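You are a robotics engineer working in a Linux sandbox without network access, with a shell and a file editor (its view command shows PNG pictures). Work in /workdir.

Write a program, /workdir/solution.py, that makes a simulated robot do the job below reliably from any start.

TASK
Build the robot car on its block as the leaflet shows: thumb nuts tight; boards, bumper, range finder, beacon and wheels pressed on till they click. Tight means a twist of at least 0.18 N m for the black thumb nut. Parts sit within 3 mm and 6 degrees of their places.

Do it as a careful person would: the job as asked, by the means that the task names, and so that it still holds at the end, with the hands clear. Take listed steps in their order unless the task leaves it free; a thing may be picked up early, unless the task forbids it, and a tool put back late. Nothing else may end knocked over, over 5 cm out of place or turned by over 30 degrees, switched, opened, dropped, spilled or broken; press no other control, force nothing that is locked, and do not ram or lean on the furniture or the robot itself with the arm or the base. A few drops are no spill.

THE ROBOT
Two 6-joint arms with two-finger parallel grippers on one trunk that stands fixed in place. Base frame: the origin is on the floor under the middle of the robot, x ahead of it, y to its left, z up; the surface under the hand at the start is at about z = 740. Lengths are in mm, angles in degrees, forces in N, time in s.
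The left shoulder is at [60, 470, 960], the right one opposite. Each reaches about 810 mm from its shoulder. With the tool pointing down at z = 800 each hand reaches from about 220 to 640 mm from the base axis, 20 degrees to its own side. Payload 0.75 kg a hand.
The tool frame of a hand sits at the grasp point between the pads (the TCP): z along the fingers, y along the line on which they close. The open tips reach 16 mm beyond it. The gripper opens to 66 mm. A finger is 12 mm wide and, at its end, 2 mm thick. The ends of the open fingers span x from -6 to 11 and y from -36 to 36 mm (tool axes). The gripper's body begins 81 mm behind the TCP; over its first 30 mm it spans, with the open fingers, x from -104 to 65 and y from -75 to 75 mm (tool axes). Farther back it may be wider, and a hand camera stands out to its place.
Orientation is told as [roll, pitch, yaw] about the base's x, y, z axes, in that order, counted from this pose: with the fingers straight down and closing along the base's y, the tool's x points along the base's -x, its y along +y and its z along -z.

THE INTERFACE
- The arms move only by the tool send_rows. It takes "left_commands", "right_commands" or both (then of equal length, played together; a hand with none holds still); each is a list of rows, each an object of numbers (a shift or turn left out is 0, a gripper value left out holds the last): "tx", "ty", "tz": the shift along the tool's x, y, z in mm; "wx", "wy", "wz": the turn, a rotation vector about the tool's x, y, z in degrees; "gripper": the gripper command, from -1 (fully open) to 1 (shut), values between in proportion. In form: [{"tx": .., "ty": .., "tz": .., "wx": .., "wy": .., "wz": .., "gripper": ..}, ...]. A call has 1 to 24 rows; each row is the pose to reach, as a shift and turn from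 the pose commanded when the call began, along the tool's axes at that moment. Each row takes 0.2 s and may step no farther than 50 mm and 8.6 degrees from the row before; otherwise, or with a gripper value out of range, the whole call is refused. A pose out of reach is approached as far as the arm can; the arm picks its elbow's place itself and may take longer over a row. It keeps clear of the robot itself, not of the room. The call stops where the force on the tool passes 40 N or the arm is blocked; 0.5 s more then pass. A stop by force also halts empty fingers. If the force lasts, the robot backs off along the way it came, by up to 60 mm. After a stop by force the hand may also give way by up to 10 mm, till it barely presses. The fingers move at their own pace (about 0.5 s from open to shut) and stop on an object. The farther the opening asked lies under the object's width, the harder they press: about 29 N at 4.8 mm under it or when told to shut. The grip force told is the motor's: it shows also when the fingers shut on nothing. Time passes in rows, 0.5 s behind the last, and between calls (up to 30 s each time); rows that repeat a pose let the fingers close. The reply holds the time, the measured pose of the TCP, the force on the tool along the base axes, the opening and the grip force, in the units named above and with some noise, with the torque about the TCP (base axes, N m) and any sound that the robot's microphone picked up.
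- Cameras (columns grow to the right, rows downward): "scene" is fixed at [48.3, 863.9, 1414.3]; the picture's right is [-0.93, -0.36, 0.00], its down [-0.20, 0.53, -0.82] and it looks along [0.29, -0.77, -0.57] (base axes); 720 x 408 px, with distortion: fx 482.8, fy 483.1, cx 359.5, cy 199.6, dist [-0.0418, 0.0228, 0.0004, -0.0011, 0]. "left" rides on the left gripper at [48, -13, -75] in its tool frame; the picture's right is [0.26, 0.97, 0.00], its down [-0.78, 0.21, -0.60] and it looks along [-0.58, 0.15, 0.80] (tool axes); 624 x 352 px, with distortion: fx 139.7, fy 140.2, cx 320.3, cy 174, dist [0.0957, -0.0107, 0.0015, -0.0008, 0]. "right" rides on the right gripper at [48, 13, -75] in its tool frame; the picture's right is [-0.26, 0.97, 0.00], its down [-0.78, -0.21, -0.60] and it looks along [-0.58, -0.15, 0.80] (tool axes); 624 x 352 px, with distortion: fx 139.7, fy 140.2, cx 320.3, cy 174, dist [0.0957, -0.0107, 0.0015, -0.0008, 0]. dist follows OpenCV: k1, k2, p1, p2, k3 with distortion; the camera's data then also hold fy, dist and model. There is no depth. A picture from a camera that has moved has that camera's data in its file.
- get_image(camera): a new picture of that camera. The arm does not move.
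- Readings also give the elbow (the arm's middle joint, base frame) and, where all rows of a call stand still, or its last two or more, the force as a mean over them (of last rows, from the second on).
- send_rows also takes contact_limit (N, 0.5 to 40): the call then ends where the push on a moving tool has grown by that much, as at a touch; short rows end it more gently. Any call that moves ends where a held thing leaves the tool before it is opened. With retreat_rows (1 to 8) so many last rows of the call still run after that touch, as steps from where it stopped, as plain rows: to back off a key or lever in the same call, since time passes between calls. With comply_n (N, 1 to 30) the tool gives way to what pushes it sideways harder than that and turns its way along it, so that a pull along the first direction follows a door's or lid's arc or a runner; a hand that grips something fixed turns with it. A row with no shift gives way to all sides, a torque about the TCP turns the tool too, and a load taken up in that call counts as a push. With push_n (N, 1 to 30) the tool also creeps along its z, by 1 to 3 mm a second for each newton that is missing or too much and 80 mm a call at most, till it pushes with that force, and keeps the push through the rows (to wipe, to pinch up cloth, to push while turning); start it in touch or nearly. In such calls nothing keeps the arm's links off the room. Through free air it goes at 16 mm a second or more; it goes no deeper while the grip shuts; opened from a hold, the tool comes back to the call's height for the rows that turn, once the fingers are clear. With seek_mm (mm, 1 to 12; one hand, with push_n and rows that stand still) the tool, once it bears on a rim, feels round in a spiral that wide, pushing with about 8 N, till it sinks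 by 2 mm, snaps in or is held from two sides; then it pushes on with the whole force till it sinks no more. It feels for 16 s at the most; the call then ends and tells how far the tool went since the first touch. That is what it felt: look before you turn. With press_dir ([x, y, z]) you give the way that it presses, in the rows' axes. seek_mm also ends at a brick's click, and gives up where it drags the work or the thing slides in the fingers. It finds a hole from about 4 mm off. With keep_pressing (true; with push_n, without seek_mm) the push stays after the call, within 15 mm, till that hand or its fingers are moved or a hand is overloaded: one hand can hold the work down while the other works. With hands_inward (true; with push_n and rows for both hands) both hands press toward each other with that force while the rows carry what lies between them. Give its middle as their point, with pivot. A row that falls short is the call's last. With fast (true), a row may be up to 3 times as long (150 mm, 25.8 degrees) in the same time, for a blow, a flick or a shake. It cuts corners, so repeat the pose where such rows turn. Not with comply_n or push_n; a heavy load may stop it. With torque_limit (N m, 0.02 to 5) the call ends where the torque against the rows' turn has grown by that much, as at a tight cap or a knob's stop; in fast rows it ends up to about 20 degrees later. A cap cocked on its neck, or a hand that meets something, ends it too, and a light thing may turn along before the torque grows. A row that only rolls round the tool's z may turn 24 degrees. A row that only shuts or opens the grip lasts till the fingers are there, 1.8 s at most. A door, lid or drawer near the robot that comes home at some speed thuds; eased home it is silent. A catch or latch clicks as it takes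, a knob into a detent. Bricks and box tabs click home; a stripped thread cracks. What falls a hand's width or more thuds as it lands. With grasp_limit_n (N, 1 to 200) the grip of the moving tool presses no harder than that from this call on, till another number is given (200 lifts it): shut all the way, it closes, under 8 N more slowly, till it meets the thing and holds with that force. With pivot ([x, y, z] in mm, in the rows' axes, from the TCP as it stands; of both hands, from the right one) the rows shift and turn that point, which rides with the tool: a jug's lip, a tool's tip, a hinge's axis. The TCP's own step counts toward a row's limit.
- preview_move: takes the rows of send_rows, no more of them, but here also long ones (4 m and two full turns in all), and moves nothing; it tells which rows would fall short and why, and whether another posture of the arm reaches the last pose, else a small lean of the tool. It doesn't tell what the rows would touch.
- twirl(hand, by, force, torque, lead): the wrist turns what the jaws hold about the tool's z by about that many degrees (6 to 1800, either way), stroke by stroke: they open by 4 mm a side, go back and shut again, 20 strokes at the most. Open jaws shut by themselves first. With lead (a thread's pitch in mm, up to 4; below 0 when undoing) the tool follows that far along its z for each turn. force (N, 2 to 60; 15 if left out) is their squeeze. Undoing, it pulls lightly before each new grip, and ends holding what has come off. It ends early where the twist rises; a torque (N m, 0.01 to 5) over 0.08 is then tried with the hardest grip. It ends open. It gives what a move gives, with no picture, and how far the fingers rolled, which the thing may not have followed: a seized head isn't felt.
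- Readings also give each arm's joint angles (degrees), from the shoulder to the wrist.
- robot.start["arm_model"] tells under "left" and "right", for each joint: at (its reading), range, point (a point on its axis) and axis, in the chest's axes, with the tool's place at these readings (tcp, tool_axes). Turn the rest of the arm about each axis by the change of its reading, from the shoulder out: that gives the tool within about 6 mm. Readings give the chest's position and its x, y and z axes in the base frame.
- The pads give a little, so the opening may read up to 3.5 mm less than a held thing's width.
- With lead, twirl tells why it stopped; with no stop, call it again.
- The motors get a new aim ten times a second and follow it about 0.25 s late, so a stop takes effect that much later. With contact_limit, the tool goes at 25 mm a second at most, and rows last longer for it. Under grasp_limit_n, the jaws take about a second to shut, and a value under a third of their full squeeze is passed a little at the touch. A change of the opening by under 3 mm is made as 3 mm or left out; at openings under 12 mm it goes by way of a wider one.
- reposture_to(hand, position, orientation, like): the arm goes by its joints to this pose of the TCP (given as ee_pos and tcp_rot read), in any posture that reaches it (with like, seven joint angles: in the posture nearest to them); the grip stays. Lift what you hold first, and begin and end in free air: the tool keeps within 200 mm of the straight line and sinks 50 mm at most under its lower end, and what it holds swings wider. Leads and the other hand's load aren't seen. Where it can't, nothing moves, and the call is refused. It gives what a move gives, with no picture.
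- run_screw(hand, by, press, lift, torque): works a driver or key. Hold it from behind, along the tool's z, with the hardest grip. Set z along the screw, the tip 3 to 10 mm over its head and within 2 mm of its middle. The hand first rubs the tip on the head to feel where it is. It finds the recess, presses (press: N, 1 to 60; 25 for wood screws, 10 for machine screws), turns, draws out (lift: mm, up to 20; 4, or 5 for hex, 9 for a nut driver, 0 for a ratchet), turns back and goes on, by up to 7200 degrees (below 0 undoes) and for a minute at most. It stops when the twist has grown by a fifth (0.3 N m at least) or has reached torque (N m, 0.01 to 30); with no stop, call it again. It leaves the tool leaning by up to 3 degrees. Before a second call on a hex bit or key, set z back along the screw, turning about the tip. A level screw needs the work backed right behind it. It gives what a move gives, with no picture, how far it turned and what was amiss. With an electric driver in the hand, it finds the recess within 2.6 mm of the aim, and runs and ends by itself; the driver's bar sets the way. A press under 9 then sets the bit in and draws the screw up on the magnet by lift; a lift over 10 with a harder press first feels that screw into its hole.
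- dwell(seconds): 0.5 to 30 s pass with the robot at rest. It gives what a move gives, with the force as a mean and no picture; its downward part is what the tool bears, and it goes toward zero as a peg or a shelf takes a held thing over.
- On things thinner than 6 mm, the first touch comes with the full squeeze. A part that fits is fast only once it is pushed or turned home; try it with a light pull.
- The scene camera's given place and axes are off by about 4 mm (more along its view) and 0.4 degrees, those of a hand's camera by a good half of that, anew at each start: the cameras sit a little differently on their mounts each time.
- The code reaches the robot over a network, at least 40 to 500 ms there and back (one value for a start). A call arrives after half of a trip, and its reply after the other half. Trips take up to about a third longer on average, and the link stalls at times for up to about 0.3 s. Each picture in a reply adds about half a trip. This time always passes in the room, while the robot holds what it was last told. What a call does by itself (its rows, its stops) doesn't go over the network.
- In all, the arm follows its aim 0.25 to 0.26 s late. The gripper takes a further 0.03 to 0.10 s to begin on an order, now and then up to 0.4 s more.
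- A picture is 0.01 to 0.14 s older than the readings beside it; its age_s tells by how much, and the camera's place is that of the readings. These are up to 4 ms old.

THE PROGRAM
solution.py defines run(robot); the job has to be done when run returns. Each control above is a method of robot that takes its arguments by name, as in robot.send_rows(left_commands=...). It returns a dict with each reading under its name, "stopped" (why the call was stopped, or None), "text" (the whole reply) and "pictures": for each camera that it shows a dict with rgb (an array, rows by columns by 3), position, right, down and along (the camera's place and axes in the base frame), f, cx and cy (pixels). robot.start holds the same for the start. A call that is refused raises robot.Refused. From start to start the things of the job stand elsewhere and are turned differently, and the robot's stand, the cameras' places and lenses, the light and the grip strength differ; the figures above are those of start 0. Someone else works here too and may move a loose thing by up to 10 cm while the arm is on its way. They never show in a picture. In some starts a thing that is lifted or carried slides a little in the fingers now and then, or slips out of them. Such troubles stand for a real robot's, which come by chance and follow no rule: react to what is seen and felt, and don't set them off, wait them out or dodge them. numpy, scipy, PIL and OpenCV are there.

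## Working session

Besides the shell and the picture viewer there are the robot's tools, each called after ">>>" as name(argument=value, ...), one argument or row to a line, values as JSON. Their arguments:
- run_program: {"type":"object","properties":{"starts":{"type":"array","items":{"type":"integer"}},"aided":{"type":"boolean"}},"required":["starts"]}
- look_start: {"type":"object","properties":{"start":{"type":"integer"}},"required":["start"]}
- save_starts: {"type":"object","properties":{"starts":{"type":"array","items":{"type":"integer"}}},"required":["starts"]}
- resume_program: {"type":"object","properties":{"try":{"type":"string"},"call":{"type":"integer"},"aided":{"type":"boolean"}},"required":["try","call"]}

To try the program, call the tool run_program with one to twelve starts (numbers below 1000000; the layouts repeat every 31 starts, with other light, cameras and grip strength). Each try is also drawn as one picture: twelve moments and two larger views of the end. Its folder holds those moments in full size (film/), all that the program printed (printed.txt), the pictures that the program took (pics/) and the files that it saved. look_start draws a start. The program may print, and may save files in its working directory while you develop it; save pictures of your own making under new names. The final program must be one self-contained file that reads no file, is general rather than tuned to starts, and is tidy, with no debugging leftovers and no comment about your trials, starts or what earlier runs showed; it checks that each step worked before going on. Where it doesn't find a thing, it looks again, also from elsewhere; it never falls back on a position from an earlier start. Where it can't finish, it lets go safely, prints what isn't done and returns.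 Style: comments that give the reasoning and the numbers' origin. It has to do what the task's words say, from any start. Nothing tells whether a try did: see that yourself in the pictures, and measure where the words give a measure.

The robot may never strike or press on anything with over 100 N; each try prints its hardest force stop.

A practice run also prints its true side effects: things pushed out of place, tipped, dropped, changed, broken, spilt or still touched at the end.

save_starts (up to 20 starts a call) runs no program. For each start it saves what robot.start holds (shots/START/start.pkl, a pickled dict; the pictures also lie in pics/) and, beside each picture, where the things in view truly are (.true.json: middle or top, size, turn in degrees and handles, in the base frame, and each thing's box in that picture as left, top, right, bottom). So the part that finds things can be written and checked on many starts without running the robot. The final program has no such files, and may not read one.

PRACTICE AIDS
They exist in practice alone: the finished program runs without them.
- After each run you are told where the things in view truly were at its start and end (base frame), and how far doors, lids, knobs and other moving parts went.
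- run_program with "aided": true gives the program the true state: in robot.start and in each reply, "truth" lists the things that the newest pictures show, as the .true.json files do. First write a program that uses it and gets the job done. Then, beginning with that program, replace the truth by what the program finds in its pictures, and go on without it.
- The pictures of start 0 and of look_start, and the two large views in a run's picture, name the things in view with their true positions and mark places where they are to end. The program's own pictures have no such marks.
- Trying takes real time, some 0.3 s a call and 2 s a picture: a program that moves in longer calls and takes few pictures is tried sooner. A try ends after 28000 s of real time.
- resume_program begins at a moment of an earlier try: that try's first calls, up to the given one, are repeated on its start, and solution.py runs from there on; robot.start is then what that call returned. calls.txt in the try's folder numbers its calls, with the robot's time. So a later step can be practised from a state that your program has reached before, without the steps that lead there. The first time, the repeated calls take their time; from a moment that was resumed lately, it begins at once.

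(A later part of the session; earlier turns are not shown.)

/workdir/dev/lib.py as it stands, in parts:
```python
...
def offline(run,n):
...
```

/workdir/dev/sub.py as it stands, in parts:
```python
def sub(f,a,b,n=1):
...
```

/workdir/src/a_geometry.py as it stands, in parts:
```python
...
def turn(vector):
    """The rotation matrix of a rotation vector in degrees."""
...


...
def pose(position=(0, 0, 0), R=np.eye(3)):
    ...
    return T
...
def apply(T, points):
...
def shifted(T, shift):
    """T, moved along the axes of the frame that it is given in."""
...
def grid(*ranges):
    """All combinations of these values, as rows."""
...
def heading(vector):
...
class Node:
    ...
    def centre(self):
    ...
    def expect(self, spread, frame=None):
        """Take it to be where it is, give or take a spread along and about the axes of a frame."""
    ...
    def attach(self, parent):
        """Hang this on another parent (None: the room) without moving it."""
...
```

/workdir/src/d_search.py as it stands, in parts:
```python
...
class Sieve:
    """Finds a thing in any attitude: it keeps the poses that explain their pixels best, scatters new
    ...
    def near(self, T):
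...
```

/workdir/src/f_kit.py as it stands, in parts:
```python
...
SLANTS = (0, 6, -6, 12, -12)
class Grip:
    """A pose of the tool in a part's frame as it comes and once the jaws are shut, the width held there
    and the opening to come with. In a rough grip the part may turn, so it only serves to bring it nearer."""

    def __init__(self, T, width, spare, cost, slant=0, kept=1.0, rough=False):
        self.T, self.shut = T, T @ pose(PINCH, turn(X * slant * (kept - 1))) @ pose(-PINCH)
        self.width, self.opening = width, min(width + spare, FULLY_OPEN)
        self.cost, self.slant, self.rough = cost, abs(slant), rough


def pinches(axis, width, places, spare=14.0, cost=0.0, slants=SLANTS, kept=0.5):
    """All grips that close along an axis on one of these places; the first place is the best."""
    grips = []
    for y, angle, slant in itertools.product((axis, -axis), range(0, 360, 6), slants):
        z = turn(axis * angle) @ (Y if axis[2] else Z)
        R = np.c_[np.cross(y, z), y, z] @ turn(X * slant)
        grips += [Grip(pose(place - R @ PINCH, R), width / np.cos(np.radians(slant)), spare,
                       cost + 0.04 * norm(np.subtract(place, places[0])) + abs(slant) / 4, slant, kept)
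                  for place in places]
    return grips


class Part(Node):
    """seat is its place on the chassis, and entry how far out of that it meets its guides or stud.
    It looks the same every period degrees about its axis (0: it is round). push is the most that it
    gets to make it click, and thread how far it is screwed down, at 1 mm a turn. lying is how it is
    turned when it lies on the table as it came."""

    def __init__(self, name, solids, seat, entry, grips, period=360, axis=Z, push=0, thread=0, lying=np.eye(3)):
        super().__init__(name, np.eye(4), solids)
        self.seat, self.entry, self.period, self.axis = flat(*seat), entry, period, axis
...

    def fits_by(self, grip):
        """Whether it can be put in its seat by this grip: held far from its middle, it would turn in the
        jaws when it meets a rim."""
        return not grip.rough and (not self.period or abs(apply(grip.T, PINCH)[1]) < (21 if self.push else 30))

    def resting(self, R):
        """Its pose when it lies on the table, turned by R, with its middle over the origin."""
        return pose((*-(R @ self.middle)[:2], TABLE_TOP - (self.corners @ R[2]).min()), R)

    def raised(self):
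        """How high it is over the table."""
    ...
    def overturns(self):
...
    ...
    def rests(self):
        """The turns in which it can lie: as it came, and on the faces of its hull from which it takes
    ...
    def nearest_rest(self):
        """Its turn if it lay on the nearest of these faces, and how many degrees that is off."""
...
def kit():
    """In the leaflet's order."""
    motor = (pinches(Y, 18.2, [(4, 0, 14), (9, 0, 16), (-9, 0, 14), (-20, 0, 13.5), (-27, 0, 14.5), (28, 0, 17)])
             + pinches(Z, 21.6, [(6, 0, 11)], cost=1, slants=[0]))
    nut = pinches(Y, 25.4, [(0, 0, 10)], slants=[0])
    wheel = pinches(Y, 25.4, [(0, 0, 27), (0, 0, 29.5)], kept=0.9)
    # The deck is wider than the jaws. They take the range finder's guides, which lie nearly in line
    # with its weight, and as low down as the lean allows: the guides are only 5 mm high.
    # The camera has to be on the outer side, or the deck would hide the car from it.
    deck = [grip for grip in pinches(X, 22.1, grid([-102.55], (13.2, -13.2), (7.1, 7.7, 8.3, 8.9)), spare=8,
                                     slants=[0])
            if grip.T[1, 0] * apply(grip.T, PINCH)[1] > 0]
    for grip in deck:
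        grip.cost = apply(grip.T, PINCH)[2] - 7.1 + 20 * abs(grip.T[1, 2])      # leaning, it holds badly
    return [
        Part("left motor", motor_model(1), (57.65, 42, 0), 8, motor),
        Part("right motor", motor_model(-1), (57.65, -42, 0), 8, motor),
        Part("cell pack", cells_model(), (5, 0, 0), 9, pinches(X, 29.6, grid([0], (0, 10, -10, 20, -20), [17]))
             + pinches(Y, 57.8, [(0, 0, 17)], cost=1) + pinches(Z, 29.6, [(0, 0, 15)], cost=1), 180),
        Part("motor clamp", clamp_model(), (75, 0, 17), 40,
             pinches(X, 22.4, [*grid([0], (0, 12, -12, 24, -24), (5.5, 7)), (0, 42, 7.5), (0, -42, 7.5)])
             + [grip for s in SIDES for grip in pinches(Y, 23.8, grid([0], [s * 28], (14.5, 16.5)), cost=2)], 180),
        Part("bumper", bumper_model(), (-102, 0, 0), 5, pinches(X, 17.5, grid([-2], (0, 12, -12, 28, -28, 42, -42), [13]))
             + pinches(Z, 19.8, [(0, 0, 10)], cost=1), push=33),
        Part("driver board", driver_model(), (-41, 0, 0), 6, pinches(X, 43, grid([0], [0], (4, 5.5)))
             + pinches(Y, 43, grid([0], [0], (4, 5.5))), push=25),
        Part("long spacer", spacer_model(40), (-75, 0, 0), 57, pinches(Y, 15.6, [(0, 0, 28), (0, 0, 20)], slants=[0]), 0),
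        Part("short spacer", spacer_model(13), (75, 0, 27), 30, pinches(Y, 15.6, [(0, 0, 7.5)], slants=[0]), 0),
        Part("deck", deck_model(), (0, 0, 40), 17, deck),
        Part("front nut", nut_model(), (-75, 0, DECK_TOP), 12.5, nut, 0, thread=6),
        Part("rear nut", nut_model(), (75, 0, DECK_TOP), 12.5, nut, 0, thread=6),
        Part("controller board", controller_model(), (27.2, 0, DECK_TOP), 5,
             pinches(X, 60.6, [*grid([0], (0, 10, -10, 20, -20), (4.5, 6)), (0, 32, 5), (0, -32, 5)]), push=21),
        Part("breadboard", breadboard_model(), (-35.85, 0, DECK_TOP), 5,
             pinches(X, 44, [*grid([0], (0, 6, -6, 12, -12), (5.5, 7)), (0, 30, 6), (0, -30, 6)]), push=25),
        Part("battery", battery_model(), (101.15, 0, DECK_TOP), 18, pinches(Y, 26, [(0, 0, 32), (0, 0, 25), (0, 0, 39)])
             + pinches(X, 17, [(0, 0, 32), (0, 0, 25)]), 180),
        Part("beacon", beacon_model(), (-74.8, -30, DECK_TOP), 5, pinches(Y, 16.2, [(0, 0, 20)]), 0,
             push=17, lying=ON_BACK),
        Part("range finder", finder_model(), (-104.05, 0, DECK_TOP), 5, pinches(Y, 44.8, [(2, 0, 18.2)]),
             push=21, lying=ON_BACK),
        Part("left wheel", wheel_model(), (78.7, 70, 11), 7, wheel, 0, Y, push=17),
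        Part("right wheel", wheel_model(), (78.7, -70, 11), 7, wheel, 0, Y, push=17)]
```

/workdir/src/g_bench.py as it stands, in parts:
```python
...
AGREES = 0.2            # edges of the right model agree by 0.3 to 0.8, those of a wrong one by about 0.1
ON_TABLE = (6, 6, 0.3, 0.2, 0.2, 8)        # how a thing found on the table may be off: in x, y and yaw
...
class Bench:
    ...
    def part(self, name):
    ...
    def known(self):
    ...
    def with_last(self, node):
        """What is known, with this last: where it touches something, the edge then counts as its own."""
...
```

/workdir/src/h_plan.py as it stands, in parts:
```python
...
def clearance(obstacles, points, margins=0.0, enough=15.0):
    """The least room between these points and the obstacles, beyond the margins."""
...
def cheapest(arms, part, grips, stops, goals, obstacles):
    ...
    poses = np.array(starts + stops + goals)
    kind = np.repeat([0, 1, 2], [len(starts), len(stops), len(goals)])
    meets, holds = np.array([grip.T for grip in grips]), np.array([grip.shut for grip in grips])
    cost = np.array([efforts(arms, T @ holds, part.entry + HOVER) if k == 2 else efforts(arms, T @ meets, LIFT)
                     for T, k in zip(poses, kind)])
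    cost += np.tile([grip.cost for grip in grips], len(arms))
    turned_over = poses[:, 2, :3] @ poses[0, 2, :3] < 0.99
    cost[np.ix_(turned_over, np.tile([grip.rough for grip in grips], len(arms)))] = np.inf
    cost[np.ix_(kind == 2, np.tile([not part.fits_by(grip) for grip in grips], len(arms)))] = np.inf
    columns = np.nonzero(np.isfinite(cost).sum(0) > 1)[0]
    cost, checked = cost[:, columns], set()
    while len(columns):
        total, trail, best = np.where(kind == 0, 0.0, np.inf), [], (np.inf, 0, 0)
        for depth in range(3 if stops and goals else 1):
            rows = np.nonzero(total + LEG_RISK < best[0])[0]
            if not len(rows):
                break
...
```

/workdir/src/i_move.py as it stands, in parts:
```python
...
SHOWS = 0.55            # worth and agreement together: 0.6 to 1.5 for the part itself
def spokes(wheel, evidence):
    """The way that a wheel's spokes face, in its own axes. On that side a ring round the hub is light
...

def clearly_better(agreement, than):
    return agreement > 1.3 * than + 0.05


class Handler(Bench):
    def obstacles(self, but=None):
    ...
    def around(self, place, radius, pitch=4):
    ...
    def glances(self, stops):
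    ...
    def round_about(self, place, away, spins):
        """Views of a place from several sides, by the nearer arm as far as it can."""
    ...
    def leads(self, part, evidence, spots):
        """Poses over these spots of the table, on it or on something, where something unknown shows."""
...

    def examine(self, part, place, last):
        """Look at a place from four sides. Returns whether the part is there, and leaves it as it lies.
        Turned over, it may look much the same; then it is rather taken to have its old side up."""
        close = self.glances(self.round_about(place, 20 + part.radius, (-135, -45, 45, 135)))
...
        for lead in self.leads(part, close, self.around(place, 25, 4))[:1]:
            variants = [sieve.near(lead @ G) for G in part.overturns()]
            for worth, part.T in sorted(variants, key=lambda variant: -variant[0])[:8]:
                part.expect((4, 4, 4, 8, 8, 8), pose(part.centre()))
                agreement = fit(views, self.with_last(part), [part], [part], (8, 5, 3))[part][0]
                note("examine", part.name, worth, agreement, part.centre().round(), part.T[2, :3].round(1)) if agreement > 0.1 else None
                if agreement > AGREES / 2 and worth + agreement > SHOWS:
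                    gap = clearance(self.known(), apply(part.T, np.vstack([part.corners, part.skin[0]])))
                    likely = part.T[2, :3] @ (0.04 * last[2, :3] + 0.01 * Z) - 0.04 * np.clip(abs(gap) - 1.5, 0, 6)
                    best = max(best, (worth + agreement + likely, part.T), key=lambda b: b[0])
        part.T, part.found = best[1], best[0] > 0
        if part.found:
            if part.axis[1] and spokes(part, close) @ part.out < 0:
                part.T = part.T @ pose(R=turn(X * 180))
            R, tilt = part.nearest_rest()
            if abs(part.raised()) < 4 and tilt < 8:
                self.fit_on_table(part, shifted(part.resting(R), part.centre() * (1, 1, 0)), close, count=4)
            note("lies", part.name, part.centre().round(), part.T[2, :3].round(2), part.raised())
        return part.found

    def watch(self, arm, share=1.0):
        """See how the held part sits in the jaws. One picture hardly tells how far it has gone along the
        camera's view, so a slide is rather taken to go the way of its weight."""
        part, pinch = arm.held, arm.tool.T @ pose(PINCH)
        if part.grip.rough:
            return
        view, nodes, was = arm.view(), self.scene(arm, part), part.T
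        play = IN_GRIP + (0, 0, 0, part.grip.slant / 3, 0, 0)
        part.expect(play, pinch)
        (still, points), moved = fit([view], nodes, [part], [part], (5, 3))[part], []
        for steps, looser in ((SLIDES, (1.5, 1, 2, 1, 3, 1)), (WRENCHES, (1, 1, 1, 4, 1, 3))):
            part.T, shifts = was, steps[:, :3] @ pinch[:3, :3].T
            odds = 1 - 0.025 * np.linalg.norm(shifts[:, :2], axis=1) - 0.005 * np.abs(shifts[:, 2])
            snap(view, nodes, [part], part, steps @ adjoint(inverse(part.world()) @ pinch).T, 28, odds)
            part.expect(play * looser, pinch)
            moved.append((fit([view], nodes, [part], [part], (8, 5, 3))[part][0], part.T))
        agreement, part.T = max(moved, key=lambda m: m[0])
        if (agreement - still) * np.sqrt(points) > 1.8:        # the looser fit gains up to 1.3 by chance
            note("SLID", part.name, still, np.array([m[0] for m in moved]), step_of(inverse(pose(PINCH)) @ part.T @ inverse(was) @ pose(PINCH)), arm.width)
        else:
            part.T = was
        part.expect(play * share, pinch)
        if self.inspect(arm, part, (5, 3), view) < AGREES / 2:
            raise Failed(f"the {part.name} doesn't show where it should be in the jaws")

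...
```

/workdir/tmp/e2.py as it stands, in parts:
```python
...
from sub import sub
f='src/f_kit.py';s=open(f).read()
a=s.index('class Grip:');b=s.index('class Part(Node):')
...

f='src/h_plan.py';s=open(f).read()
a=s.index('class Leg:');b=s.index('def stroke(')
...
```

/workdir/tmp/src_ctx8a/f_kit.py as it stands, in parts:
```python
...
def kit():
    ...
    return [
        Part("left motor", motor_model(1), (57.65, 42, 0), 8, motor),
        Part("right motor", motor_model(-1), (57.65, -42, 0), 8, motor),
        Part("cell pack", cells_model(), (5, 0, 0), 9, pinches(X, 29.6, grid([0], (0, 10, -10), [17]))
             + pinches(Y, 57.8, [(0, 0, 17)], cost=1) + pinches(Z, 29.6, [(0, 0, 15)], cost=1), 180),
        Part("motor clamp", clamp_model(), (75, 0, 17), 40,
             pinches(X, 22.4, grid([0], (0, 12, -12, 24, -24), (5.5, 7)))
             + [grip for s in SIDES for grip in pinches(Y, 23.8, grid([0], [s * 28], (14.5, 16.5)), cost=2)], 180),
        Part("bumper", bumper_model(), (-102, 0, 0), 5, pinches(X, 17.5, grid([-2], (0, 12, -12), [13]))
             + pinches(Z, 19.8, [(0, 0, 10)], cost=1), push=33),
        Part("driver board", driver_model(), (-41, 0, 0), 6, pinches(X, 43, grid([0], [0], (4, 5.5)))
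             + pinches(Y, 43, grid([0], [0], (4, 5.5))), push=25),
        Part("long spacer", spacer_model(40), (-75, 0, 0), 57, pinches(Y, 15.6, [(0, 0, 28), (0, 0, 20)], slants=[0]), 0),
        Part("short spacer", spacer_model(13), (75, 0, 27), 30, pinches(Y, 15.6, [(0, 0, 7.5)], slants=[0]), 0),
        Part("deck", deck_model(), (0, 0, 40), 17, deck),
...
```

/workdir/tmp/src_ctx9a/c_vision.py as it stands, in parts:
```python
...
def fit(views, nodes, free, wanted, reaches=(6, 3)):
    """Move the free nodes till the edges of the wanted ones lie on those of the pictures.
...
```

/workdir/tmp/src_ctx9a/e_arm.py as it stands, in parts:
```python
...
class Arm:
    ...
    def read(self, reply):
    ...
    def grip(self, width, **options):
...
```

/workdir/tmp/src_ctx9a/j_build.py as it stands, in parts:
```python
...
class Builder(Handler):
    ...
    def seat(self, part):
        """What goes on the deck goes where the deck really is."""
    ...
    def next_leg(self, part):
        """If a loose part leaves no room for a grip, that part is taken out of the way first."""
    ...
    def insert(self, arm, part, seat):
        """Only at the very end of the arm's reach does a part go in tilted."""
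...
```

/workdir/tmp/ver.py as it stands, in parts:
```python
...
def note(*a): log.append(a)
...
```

```bash
cd /workdir && python - <<'E'
s=open('src/i_move.py').read()
a=s.index('    def examine(self');b=s.index('    def watch(self')
s=s[:a]+'''    def examine(self, part, place, last):
        """Look at a place from four sides. Returns whether the part is there, and leaves it as it lies.
        Turned over, it may look much the same; then it is rather taken to have its old side up."""
        close = self.glances(self.round_about(place, 20 + part.radius, (-135, -45, 45, 135)))
        views, sieve, best = [e.view for e in close], Sieve(close, part), (0, last)
        for lead in self.leads(part, close, self.around(place, 25))[:1]:
            for part.T, spread, likely in attitudes(part, sieve, lead):
                part.expect(spread, pose(part.centre()))
                agreement = fit(views, self.with_last(part), [part], [part], (8, 5, 3))[part][0]
                worth = sieve.worth(part.T[None, :3, :3], part.centre()[None])[0]
                gap = clearance(self.known(), apply(part.T, np.vstack([part.corners, part.skin[0]])))
                likely += part.T[2, :3] @ (0.04 * last[2, :3] + 0.01 * Z) - 0.04 * np.clip(abs(gap) - 1.5, 0, 6)
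                note("examine", part.name, worth, agreement, likely, part.centre().round(), part.T[2, :3].round(1)) if worth + agreement + likely > best[0] - 0.1 else None
                if agreement > AGREES / 2 and worth + agreement > SHOWS:
                    best = max(best, (worth + agreement + likely, part.T), key=lambda b: b[0])
        part.T, part.found = best[1], best[0] > 0
        if part.found and part.axis[1] and spokes(part, close) @ part.out < 0:
            part.T = part.T @ pose(R=turn(X * 180))
        note("lies", part.name, part.found, part.centre().round(), part.T[2, :3].round(2), part.raised())
        return part.found

'''+s[b:]
s=s.replace('''def clearly_better(''','''def attitudes(part, sieve, lead):
    """How a part may lie that has about this outline: poses to fit from, their spreads, and a little
    extra for the likelier ones, which are on a face."""
    variants = sorted((sieve.near(lead @ G) for G in part.overturns()), key=lambda variant: -variant[0])
    found = [(T, (4, 4, 4, 8, 8, 8), 0.0) for _, T in variants[:5]]
    for _, part.T in variants[:10]:
        (R, tilt), centre = part.nearest_rest(), part.centre()
        T, on_table = shifted(part.resting(R), centre * (1, 1, 0)), part.raised() < 8
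        if tilt < 35:
            found.append((T, ON_TABLE, 0.05) if on_table else
                         (shifted(T, centre - apply(T, part.middle)), (4, 4, 4, 3, 3, 8), 0.02))
    return found


def clearly_better(''')
open('src/i_move.py','w').write(s)
E
python tmp/t8.py 2 10 11 12 4 | cut -c1-120; python tmp/t8.py
```

```text
examine battery 0.71 0.13 -0.01 [530. -40. 791.] [ 1.  -0.1 -0.2]
examine battery 0.70 0.13 0.01 [532. -39. 791.] [-1.   0.1  0.1]
examine battery 0.61 0.13 0.02 [530. -39. 793.] [ 1.  -0.1 -0. ]
examine battery 0.62 0.14 0.02 [532. -39. 793.] [-1.  -0.1  0. ]
examine battery 0.68 0.08 0.02 [532. -38. 790.] [-1.  0.  0.]
lies battery True [532. -39. 791.] [-0.99  0.06  0.15] 37.85
2 battery          3.8s [8, 8, 120, 119, 117, 132, 125, 180] True [-1. -1. -1.] [-0.99  0.06  0.15] 37.9 
examine rear nut 0.60 0.20 -0.05 [559. -61. 795.] [-0.2  0.  -1. ]
examine rear nut 0.59 0.31 0.05 [558. -60. 791.] [ 0. -0.  1.]
examine rear nut 0.57 0.32 0.05 [558. -60. 791.] [-0. -0.  1.]
examine rear nut 0.57 0.32 0.07 [558. -60. 791.] [-0. -0.  1.]
lies rear nut True [558. -60. 791.] [-0.01 -0.01  1.  ] 43.79
4 rear nut         3.0s [195, 195, 6, 7, 146, 204, 202, 204] True [-2.  0.  0.] [-0.01 -0.01  1.  ] 43.8 
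examine cell pack 0.50 0.38 -0.00 [566.  74. 755.] [-1. -0. -0.]
examine cell pack 0.51 0.33 0.00 [565.  74. 755.] [ 1.  -0.   0.1]
examine cell pack 0.49 0.38 0.05 [565.  74. 755.] [-1.  0. -0.]
examine cell pack 0.50 0.32 0.05 [564.  74. 755.] [ 1.  0. -0.]
examine cell pack 0.42 0.40 0.00 [566.  74. 756.] [ 0.  0. -1.]
examine cell pack 0.42 0.37 0.10 [566.  74. 756.] [-0.  0.  1.]
lies cell pack True [565.  74. 755.] [-1.  0. -0.] -0.11
10 cell pack        3.9s [3, 8, 17, 3, 17, 16, 49, 122] True [-2. -0.  0.] [-1.  0. -0.] -0.1 
examine right motor 0.55 0.09 -0.02 [571. -78. 805.] [ 0.1 -1.  -0.2]
examine right motor 0.52 0.19 -0.05 [571. -75. 802.] [ 0.1  0.1 -1. ]
examine right motor 0.51 0.14 0.05 [571. -82. 804.] [ 0.1 -0.3  1. ]
examine right motor 0.49 0.10 0.02 [572. -79. 800.] [0.1 0.9 0.4]
examine right motor 0.52 0.09 0.00 [571. -78. 805.] [ 0.1 -1.  -0.3]
examine right motor 0.52 0.24 -0.03 [571. -74. 802.] [ 0.  0. -1.]
lies right motor True [571. -74. 802.] [ 0.04  0.   -1.  ] 51.31
11 right motor      4.2s [181, 189, 188, 8, 146, 141, 158, 170] True [-2.  8.  0.] [ 0.04  0.   -1.  ] 51.3 
examine left motor 0.49 0.23 -0.05 [522.  39. 751.] [ 0.  -0.2 -1. ]
examine left motor 0.46 0.20 -0.02 [521.  46. 752.] [-0.   0.3  0.9]
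examine left motor 0.51 0.26 0.00 [522.  38. 751.] [ 0.  0. -1.]
examine left motor 0.49 0.27 0.10 [521.  45. 750.] [0. 0. 1.]
lies left motor True [521.  45. 750.] [0. 0. 1.] -0.35
12 left motor       3.4s [120, 121, 9, 108, 147, 20, 142, 149] True [-2.  1. -1.] [0. 0. 1.] -0.4 
0 right wheel      4.0s [3, 7, 197, 196, 171, 166, 159] True [-2.  0.  0.] [0.41 0.   0.91] 0.8 [-0. -1. -0.]
1 left wheel       3.6s [17, 12, 10, 16, 196, 203] True [ 2.  0. -0.] [ 0. -0. -1.] 0.4 [-0.  1. -0.]
2 battery          3.9s [8, 8, 120, 119, 117, 132, 125, 180] True [-1. -1. -1.] [-0.99  0.06  0.15] 37.9 
3 controller board 4.3s [4, 170, 196, 104, 179] True [-2.  1. -0.] [0. 0. 1.] -0.5 
4 rear nut         3.2s [195, 195, 6, 7, 146, 204, 202, 204] True [-2.  0.  0.] [-0.01 -0.01  1.  ] 43.8 
5 front nut        2.6s [1, 175, 234, 241, 115, 224, 220, 144] True [-2.  1.  0.] [ 0.  0. -1.] -0.2 
6 short spacer     2.0s [2] True [-2.  1.  0.] [-0. -0.  1.] -0.4 
7 long spacer      3.2s [5, 4, 17, 78, 55, 103, 102, 173] True [-1.  0.  1.] [-0.41 -0.91 -0.  ] -0.2 
8 driver board     4.3s [5, 208, 154, 177, 169, 191, 193, 182] True [-1.  0. -0.] [-0. -0.  1.] 0.2 
9 bumper           3.8s [5, 8, 141, 153, 190, 148, 165, 151] True [-2.  1.  0.] [-0.  0. -1.] 0.3 
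10 cell pack        3.9s [3, 8, 17, 3, 17, 16, 49, 122] True [-2. -0.  0.] [-1.  0. -0.] -0.1 
11 right motor      4.8s [181, 189, 188, 8, 146, 141, 158, 170] True [-2.  8.  0.] [ 0.04  0.   -1.  ] 51.3 
12 left motor       3.3s [120, 121, 9, 108, 147, 20, 142, 149] True [-2.  1. -1.] [0. 0. 1.] -0.4 
13 right wheel      3.4s [7, 139, 143, 145, 116, 118, 166, 227] True [ 5. -1. -0.] [0. 1. 0.] 0.1 [ 0. -0. -1.]
14 left wheel       3.3s [9, 7, 10, 17] True [ 4. -1. -0.] [-0.  0. -1.] 0.2 [-0.  1.  0.]
```

```bash
cd /workdir && python - <<'E'
import sys;sys.path.insert(0,'dev')
from sub import sub
sub('src/f_kit.py','''    and the opening to come with. In a rough grip the part may turn, so it only serves to bring it nearer."""

    def __init__(self, T, width, spare, cost, slant=0, kept=1.0, rough=False):''','''    and the opening to come with. Some grips only serve to fetch a part: held far from its middle, it
    would turn in the jaws when it meets a rim. In a rough one it may turn even as they shut."""

    def __init__(self, T, width, spare, cost, slant=0, kept=1.0, fetch=False, rough=False):''')
sub('src/f_kit.py','self.cost, self.slant, self.rough = cost, abs(slant), rough','self.cost, self.slant, self.fetch, self.rough = cost, abs(slant), fetch or rough, rough')
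sub('src/f_kit.py','slants=SLANTS, kept=0.5):','slants=SLANTS, kept=0.5, fetch=False):')
sub('src/f_kit.py','abs(slant) / 4, slant, kept)','abs(slant) / 4, slant, kept, fetch)')
s=open('src/f_kit.py').read()
a=s.index('    def fits_by(');b=s.index('    def resting(');s=s[:a]+s[b:]
s=s.replace('''class Part(Node):''','''def fetches(axis, width, *places):
    return pinches(axis, width, places, cost=1.3, slants=SLANTS[:3], fetch=True)


class Part(Node):''')
s=s.replace('''    wheel = pinches(Y, 25.4, [(0, 0, 27), (0, 0, 29.5)], kept=0.9)
''','''    # The jaws don't go round a wheel that lies flat, but they do go round a chord of it.
    wheel = pinches(Y, 25.4, [(0, 0, 27), (0, 0, 29.5)], kept=0.9) + fetches(X, 57, (0, 0, 19), (0, 4, 19), (0, -4, 19))
''')
s=s.replace('''pinches(X, 22.4, [*grid([0], (0, 12, -12, 24, -24), (5.5, 7)), (0, 42, 7.5), (0, -42, 7.5)])''','''pinches(X, 22.4, grid([0], (0, 12, -12, 24, -24), (5.5, 7))) + fetches(X, 22.4, (0, 42, 7.5), (0, -42, 7.5))''')
s=s.replace('''pinches(X, 17.5, grid([-2], (0, 12, -12, 28, -28, 42, -42), [13]))
             + pinches(Z, 19.8, [(0, 0, 10)], cost=1), push=33),''','''pinches(X, 17.5, grid([-2], (0, 12, -12), [13]))
             + fetches(X, 17.5, *grid([-2], (28, -28, 42, -42), [13])) + fetches(Z, 19.8, *grid([0], (0, 14, -14), [10]))
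             + fetches(Z, 13.2, *grid([0], (32, -32), [13.2])), push=33),''')
s=s.replace('''pinches(X, 60.6, [*grid([0], (0, 10, -10, 20, -20), (4.5, 6)), (0, 32, 5), (0, -32, 5)]), push=21),''','''pinches(X, 60.6, grid([0], (0, 10, -10, 20, -20), (4.5, 6))) + fetches(X, 60.6, (0, 32, 5), (0, -32, 5)),
             push=21),''')
s=s.replace('''pinches(X, 44, [*grid([0], (0, 6, -6, 12, -12), (5.5, 7)), (0, 30, 6), (0, -30, 6)]), push=25),''','''pinches(X, 44, grid([0], (0, 6, -6, 12, -12), (5.5, 7))) + fetches(X, 44, *grid([0], (30, -30), (6, 4))),
             push=25),''')
open('src/f_kit.py','w').write(s)
sub('src/h_plan.py','[not part.fits_by(grip) for grip in grips]','[grip.fetch for grip in grips]')
E
cat > dev/rests.py <<'E'
"python dev/rests.py RUN names... : plans from every rest"
exec(open('/workdir/dev/lib.py').read())
run=sys.argv[1];b=offline(run,min(int(f.split('cp')[-1][:-4]) for f in glob.glob(f'/workdir/runs/{run}*/cp*.pkl')));rng=np.random.default_rng(1)
lean=lambda T:int(round(np.degrees(np.arccos(-T[2,2].clip(-1,1)))))
up=lambda T:(lambda u:'-+'[int(u[np.abs(u).argmax()]>0)]+'xyz'[np.abs(u).argmax()]+('~' if np.abs(u).max()<.97 else ''))(T[2,:3])
for p in b.parts:
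    home=p.T.copy();c0=p.centre()
    if any(n in p.name for n in sys.argv[2:]):
        for R in p.rests:
            o=[];t0=time.time()
            for trial in range(3):
                while 1:
                    u=rng.uniform();c=c0*u+(1-u)*b.seat(p)[:3,3]+rng.normal(0,50,3)
                    p.T=shifted(p.resting(turn(Z*rng.uniform(0,360))@R),c*(1,1,0));pts=apply(p.T,np.vstack([p.corners,p.skin[0]]))
                    if clearance([n for n in b.obstacles(p) if n is not b.table],pts*(1,1,0)+Z*782)>8 and clearance([n for n in b.obstacles(p) if n is not b.table],pts)>8 and c[0]>220: break
                s=f'({c[0]:.0f},{c[1]:.0f})';saved={q:q.T.copy() for q in b.parts}
                try:
                    for k in range(6):
                        l=b.next_leg(p);q=l.part
                        s+=f' {"" if q is p else "<"+q.name+">"}{l.arm.side[0]}{lean(l.start@l.grip.T)}/{lean(l.end@l.grip.T)}'+'R'*l.grip.rough+('' if l.last else up(l.end))
                        q.T=l.end
                        if q.nearest_rest()[1]>5 and not l.last: q.T=shifted(q.resting(turn(Z*heading(l.end[:3,0]))@q.lying),q.centre()*(1,1,0));s+='TIP'
                        if l.last: break
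                    else: s+=' LOOP'
                except Failed: s+=' NONE'
                for q,T in saved.items(): q.T=T
                o.append(s)
            print(p.name,up(pose(R=R)),f'{time.time()-t0:.0f}s',' | '.join(o),flush=True)
    p.T=b.seat(p);p.fitted=True;p.attach(b.chassis)
E
export OMP_NUM_THREADS=1 OPENBLAS_NUM_THREADS=1; (timeout 3000 python dev/rests.py 049_start10 "right motor" cell clamp bumper driver > tmp/r1.txt 2>&1 &); (timeout 3000 python dev/rests.py 049_start10 spacer "front nut" controller bread battery beacon finder "left wheel" > tmp/r2.txt 2>&1 &) ; sleep 560; cat tmp/r1.txt tmp/r2.txt
```

```text
right motor +z 4s (580,-152) r24/24 | (572,-184) r30/30 | (616,-207) r17/17+z r30/30
right motor -z 141s (518,-189) r6/6-z r42/48-x r48/42 | (596,-200) r6/6-z r42/48-x r48/42 | (595,-171) r12/12-z r42/48-x r48/42
right motor -x 4s (575,-143) r42/48 | (527,-192) r0/0-x r48/42 | (539,-182) r42/48
right motor -y~ 297s (560,-180) <controller board>r0/0+z <right wheel>r18/6+z r44/54-x l6/6-x r48/42 | (536,-183) r36/54+x r42/48+z r18/18 | (470,-132) NONE
long spacer +z 1s (550,76) l30/30 | (598,19) l42/42 | (398,27) r12/12
long spacer -z 12s (596,77) NONE | (634,17) NONE | (366,-19) NONE
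long spacer +y 21s (581,32) <left wheel>l12/0+z l31/60 | (407,62) NONE | (456,33) NONE
short spacer +z 2s (336,-86) r30/30 | (290,-123) r30/30 | (336,-68) r30/30
short spacer -z 10s (610,-164) NONE | (360,-71) NONE | (286,-13) NONE
short spacer +y~ 16s (270,27) NONE | (402,54) NONE | (310,-60) NONE
front nut +z 4s (548,-154) r18/18 | (664,-58) NONE | (613,-151) r24/24
front nut -z 11s (457,-137) NONE | (364,-55) NONE | (437,-136) NONE
front nut -y 22s (599,-150) NONE | (534,-137) NONE | (434,-142) NONE
front nut +z~ 1s (431,-161) r17/30 | (517,-164) r12/42 | (520,-158) r4/42
controller board +z 1s (504,-233) r18/18 | (523,-266) r24/24 | (485,-354) r24/24
controller board -z 24s (457,-167) NONE | (352,-231) NONE | (492,-209) NONE
breadboard +z 29s (630,-321) r6/6+z r24/24 | (591,-314) r6/6+z r24/24 | (574,-319) r12/12+z r24/24
breadboard -z 286s (632,-373) r6/6-z l42/48-y r54/36 | (616,-433) r42/48-y r0/0-y r48/42 | (441,-193) r48/42-y r0/0-y r48/42
breadboard -x 28s (707,-367) NONE | (543,-255) NONE | (608,-317) NONE
breadboard -y 82s (616,-365) r6/6-y r54/36 | (681,-219) r32/32-y r0/0-y r42/48 | (574,-150) r8/8-y r48/42
```

```bash
cd /workdir; pgrep -af rests.py; cat tmp/r1.txt | cut -c1-200; echo; cat tmp/r2.txt | cut -c1-200; wc -l src/*.py
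```

```text
11042 timeout 3000 python dev/rests.py 049_start10 right motor cell clamp bumper driver
11044 timeout 3000 python dev/rests.py 049_start10 spacer front nut controller bread battery beacon finder left wheel
right motor +z 4s (580,-152) r24/24 | (572,-184) r30/30 | (616,-207) r17/17+z r30/30
right motor -z 141s (518,-189) r6/6-z r42/48-x r48/42 | (596,-200) r6/6-z r42/48-x r48/42 | (595,-171) r12/12-z r42/48-x r48/42
right motor -x 4s (575,-143) r42/48 | (527,-192) r0/0-x r48/42 | (539,-182) r42/48
right motor -y~ 297s (560,-180) <controller board>r0/0+z <right wheel>r18/6+z r44/54-x l6/6-x r48/42 | (536,-183) r36/54+x r42/48+z r18/18 | (470,-132) NONE

long spacer +z 1s (550,76) l30/30 | (598,19) l42/42 | (398,27) r12/12
long spacer -z 12s (596,77) NONE | (634,17) NONE | (366,-19) NONE
long spacer +y 21s (581,32) <left wheel>l12/0+z l31/60 | (407,62) NONE | (456,33) NONE
short spacer +z 2s (336,-86) r30/30 | (290,-123) r30/30 | (336,-68) r30/30
short spacer -z 10s (610,-164) NONE | (360,-71) NONE | (286,-13) NONE
short spacer +y~ 16s (270,27) NONE | (402,54) NONE | (310,-60) NONE
front nut +z 4s (548,-154) r18/18 | (664,-58) NONE | (613,-151) r24/24
front nut -z 11s (457,-137) NONE | (364,-55) NONE | (437,-136) NONE
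front nut -y 22s (599,-150) NONE | (534,-137) NONE | (434,-142) NONE
front nut +z~ 1s (431,-161) r17/30 | (517,-164) r12/42 | (520,-158) r4/42
controller board +z 1s (504,-233) r18/18 | (523,-266) r24/24 | (485,-354) r24/24
controller board -z 24s (457,-167) NONE | (352,-231) NONE | (492,-209) NONE
breadboard +z 29s (630,-321) r6/6+z r24/24 | (591,-314) r6/6+z r24/24 | (574,-319) r12/12+z r24/24
breadboard -z 286s (632,-373) r6/6-z l42/48-y r54/36 | (616,-433) r42/48-y r0/0-y r48/42 | (441,-193) r48/42-y r0/0-y r48/42
breadboard -x 28s (707,-367) NONE | (543,-255) NONE | (608,-317) NONE
breadboard -y 82s (616,-365) r6/6-y r54/36 | (681,-219) r32/32-y r0/0-y r42/48 | (574,-150) r8/8-y r48/42
breadboard +x 28s (726,-428) NONE | (552,-166) NONE | (470,-165) NONE
battery +z 3s (598,246) l12/12+z r48/48 | (471,280) l6/6+z r48/48 | (479,154) l12/12+z r48/48
battery -x 3s (390,244) l0/0-x r36/54 | (472,205) l6/6-x r36/54 | (509,204) l6/6-x r36/54
   162 src/a_geometry.py
   225 src/b_models.py
   278 src/c_vision.py
   221 src/d_search.py
   287 src/e_arm.py
   171 src/f_kit.py
   220 src/g_bench.py
   212 src/h_plan.py
   295 src/i_move.py
   328 src/j_build.py
  2399 total
```

```bash
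cd /workdir; cat src/f_kit.py
```

```text
# ----------------------------------------------------------------------------------------------
# The parts: their places in the car and where they can be gripped.
# ----------------------------------------------------------------------------------------------

CHASSIS_TOP = 783.8
DECK_TOP = 44.5
ON_BACK = turn(Y * -90)
PINCH = np.array([2.6, 0.0, 14.0])      # the middle of the fingertips' faces, in the tool's axes


# Points of a fingertip's face that are 2.5 mm or more from its end.
PAD = grid((-1.5, 2.6, 6.8), [0], (13.5, 11, 8))
# The jaws needn't meet a part square to its faces: 12 degrees of slant along the closing line bring the
# wrist 45 mm nearer to the shoulder, or out of a neighbour's way. A hard part turns half way back.
SLANTS = (0, 6, -6, 12, -12)


class Grip:
    """A pose of the tool in a part's frame as it comes and once the jaws are shut, the width held there
    and the opening to come with. Some grips only serve to fetch a part: held far from its middle, it
    would turn in the jaws when it meets a rim. In a rough one it may turn even as they shut."""

    def __init__(self, T, width, spare, cost, slant=0, kept=1.0, fetch=False, rough=False):
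        self.T, self.shut = T, T @ pose(PINCH, turn(X * slant * (kept - 1))) @ pose(-PINCH)
        self.width, self.opening = width, min(width + spare, FULLY_OPEN)
        self.cost, self.slant, self.fetch, self.rough = cost, abs(slant), fetch or rough, rough


def pinches(axis, width, places, spare=14.0, cost=0.0, slants=SLANTS, kept=0.5, fetch=False):
    """All grips that close along an axis on one of these places; the first place is the best."""
    grips = []
    for y, angle, slant in itertools.product((axis, -axis), range(0, 360, 6), slants):
        z = turn(axis * angle) @ (Y if axis[2] else Z)
        R = np.c_[np.cross(y, z), y, z] @ turn(X * slant)
        grips += [Grip(pose(place - R @ PINCH, R), width / np.cos(np.radians(slant)), spare,
                       cost + 0.04 * norm(np.subtract(place, places[0])) + abs(slant) / 4, slant, kept, fetch)
                  for place in places]
    return grips


def fetches(axis, width, *places):
    return pinches(axis, width, places, cost=1.3, slants=SLANTS[:3], fetch=True)


class Part(Node):
    """seat is its place on the chassis, and entry how far out of that it meets its guides or stud.
    It looks the same every period degrees about its axis (0: it is round). push is the most that it
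    gets to make it click, and thread how far it is screwed down, at 1 mm a turn. lying is how it is
    turned when it lies on the table as it came."""

    def __init__(self, name, solids, seat, entry, grips, period=360, axis=Z, push=0, thread=0, lying=np.eye(3)):
        super().__init__(name, np.eye(4), solids)
        self.seat, self.entry, self.period, self.axis = flat(*seat), entry, period, axis
        self.grips = [grip for grip in grips if self.pinched(grip.T, grip.width)]
        self.push, self.thread, self.lying = push, thread, lying
        self.out = axis if axis[2] else axis * np.sign(seat[1])      # the way in which it would come off
        self.skin, self.weight = surface(solids, 90), surface(solids, 1500)[0].mean(0)
        self.size, self.reach = np.sqrt(self.skin[3] * len(self.skin[0])), np.abs(self.corners[:, :2]).max()
        self.found = self.fitted = False
        self.grip, self.votes = None, 0.0      # how it is held; how sure it is which way round it lies

    def pinched(self, tool, width):
        """Whether both fingertips bear on it, with the tool at this pose in its frame."""
        pads = apply(tool, np.vstack([PAD + Y * s * (width / 2 - 1) for s in SIDES]))
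        return distance(self.solids, pads).reshape(2, -1).min(1).max() < 0.5

    def resting(self, R):
        """Its pose when it lies on the table, turned by R, with its middle over the origin."""
        return pose((*-(R @ self.middle)[:2], TABLE_TOP - (self.corners @ R[2]).min()), R)

    def raised(self):
        """How high it is over the table."""
        return apply(self.world(), self.corners)[:, 2].min() - TABLE_TOP

    def twins(self, T):
        return [T @ pose(R=turn(self.axis * angle)) for angle in range(0, 360, self.period or 12)]

    def twin(self, T, like):
        return min(self.twins(T), key=lambda twin: norm(turn_of(inverse(twin) @ like)))

    def off(self, T):
        """By how many mm and degrees it is off a pose."""
        here = self.world()
        if not self.period:
            angle = np.degrees(np.arccos(min((here[:3, :3] @ self.axis) @ (T[:3, :3] @ self.axis), 1)))
        else:
            angle = norm(turn_of(inverse(self.twin(T, here)) @ here))
        return norm(self.centre() - apply(T, self.middle)), angle

    def unlike_turns(self, turns, known, differ):
        """Add to the known turns those that differ from all their twins."""
        for R in turns:
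            if all(differ(R, twin[:3, :3]) for other in known for twin in self.twins(pose(R=other))):
                known.append(R)
        return known

    def overturns(self):
        """The quarter and half turns about its weight after which it isn't the same."""
        turns = self.unlike_turns(Rotation.create_group("O").as_matrix(), [], lambda a, b: np.abs(a - b).max() > 0.3)
        return [pose(self.weight, R) @ pose(-self.weight) for R in turns]

    def rests(self):
        """The turns in which it can lie: as it came, and on the faces of its hull from which it takes
        a tilt of 4 degrees to topple it, the steadiest first."""
        faces = []
        for *down, _ in np.unique(ConvexHull(self.corners).equations.round(2), axis=0):
            R = Rotation.align_vectors(-Z, down)[0].as_matrix()
            points = (self.corners - self.weight) @ R.T
            sole = ConvexHull(points[points[:, 2] < points[:, 2].min() + 0.6, :2], qhull_options="QJ")
            faces.append((np.degrees(np.arctan(sole.equations[:, 2].max() / points[:, 2].min())), R))
        steady = [R for tilt, R in sorted(faces, key=lambda face: -face[0]) if tilt > 4]
        return self.unlike_turns(steady, [self.lying], lambda a, b: a[2] @ b[2] < 0.97)

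    def nearest_rest(self):
        """Its turn if it lay on the nearest of these faces, and how many degrees that is off."""
        R = self.world()[:3, :3]
        up = max((T[2, :3] for rest in self.rests for T in self.twins(pose(R=rest))), key=lambda up: up @ R[2])
        tilt = Rotation.align_vectors(Z, R @ up)[0]
        return tilt.as_matrix() @ R, np.degrees(tilt.magnitude())


def kit():
    """In the leaflet's order."""
    motor = (pinches(Y, 18.2, [(4, 0, 14), (9, 0, 16), (-9, 0, 14), (-20, 0, 13.5), (-27, 0, 14.5), (28, 0, 17)])
             + pinches(Z, 21.6, [(6, 0, 11)], cost=1, slants=[0]))
    nut = pinches(Y, 25.4, [(0, 0, 10)], slants=[0])
    # The jaws don't go round a wheel that lies flat, but they do go round a chord of it.
    wheel = pinches(Y, 25.4, [(0, 0, 27), (0, 0, 29.5)], kept=0.9) + fetches(X, 57, (0, 0, 19), (0, 4, 19), (0, -4, 19))
    # The deck is wider than the jaws. They take the range finder's guides, which lie nearly in line
    # with its weight, and as low down as the lean allows: the guides are only 5 mm high.
    # The camera has to be on the outer side, or the deck would hide the car from it.
    deck = [grip for grip in pinches(X, 22.1, grid([-102.55], (13.2, -13.2), (7.1, 7.7, 8.3, 8.9)), spare=8,
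                                     slants=[0])
            if grip.T[1, 0] * apply(grip.T, PINCH)[1] > 0]
    for grip in deck:
        grip.cost = apply(grip.T, PINCH)[2] - 7.1 + 20 * abs(grip.T[1, 2])      # leaning, it holds badly
    return [
        Part("left motor", motor_model(1), (57.65, 42, 0), 8, motor),
        Part("right motor", motor_model(-1), (57.65, -42, 0), 8, motor),
        Part("cell pack", cells_model(), (5, 0, 0), 9, pinches(X, 29.6, grid([0], (0, 10, -10, 20, -20), [17]))
             + pinches(Y, 57.8, [(0, 0, 17)], cost=1) + pinches(Z, 29.6, [(0, 0, 15)], cost=1), 180),
        Part("motor clamp", clamp_model(), (75, 0, 17), 40,
             pinches(X, 22.4, grid([0], (0, 12, -12, 24, -24), (5.5, 7))) + fetches(X, 22.4, (0, 42, 7.5), (0, -42, 7.5))
             + [grip for s in SIDES for grip in pinches(Y, 23.8, grid([0], [s * 28], (14.5, 16.5)), cost=2)], 180),
        Part("bumper", bumper_model(), (-102, 0, 0), 5, pinches(X, 17.5, grid([-2], (0, 12, -12), [13]))
             + fetches(X, 17.5, *grid([-2], (28, -28, 42, -42), [13])) + fetches(Z, 19.8, *grid([0], (0, 14, -14), [10]))
             + fetches(Z, 13.2, *grid([0], (32, -32), [13.2])), push=33),
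        Part("driver board", driver_model(), (-41, 0, 0), 6, pinches(X, 43, grid([0], [0], (4, 5.5)))
             + pinches(Y, 43, grid([0], [0], (4, 5.5))), push=25),
        Part("long spacer", spacer_model(40), (-75, 0, 0), 57, pinches(Y, 15.6, [(0, 0, 28), (0, 0, 20)], slants=[0]), 0),
        Part("short spacer", spacer_model(13), (75, 0, 27), 30, pinches(Y, 15.6, [(0, 0, 7.5)], slants=[0]), 0),
        Part("deck", deck_model(), (0, 0, 40), 17, deck),
        Part("front nut", nut_model(), (-75, 0, DECK_TOP), 12.5, nut, 0, thread=6),
        Part("rear nut", nut_model(), (75, 0, DECK_TOP), 12.5, nut, 0, thread=6),
        Part("controller board", controller_model(), (27.2, 0, DECK_TOP), 5,
             pinches(X, 60.6, grid([0], (0, 10, -10, 20, -20), (4.5, 6))) + fetches(X, 60.6, (0, 32, 5), (0, -32, 5)),
             push=21),
        Part("breadboard", breadboard_model(), (-35.85, 0, DECK_TOP), 5,
             pinches(X, 44, grid([0], (0, 6, -6, 12, -12), (5.5, 7))) + fetches(X, 44, *grid([0], (30, -30), (6, 4))),
             push=25),
        Part("battery", battery_model(), (101.15, 0, DECK_TOP), 18, pinches(Y, 26, [(0, 0, 32), (0, 0, 25), (0, 0, 39)])
             + pinches(X, 17, [(0, 0, 32), (0, 0, 25)]), 180),
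        Part("beacon", beacon_model(), (-74.8, -30, DECK_TOP), 5, pinches(Y, 16.2, [(0, 0, 20)]), 0,
             push=17, lying=ON_BACK),
        Part("range finder", finder_model(), (-104.05, 0, DECK_TOP), 5, pinches(Y, 44.8, [(2, 0, 18.2)]),
             push=21, lying=ON_BACK),
        Part("left wheel", wheel_model(), (78.7, 70, 11), 7, wheel, 0, Y, push=17),
        Part("right wheel", wheel_model(), (78.7, -70, 11), 7, wheel, 0, Y, push=17)]
```

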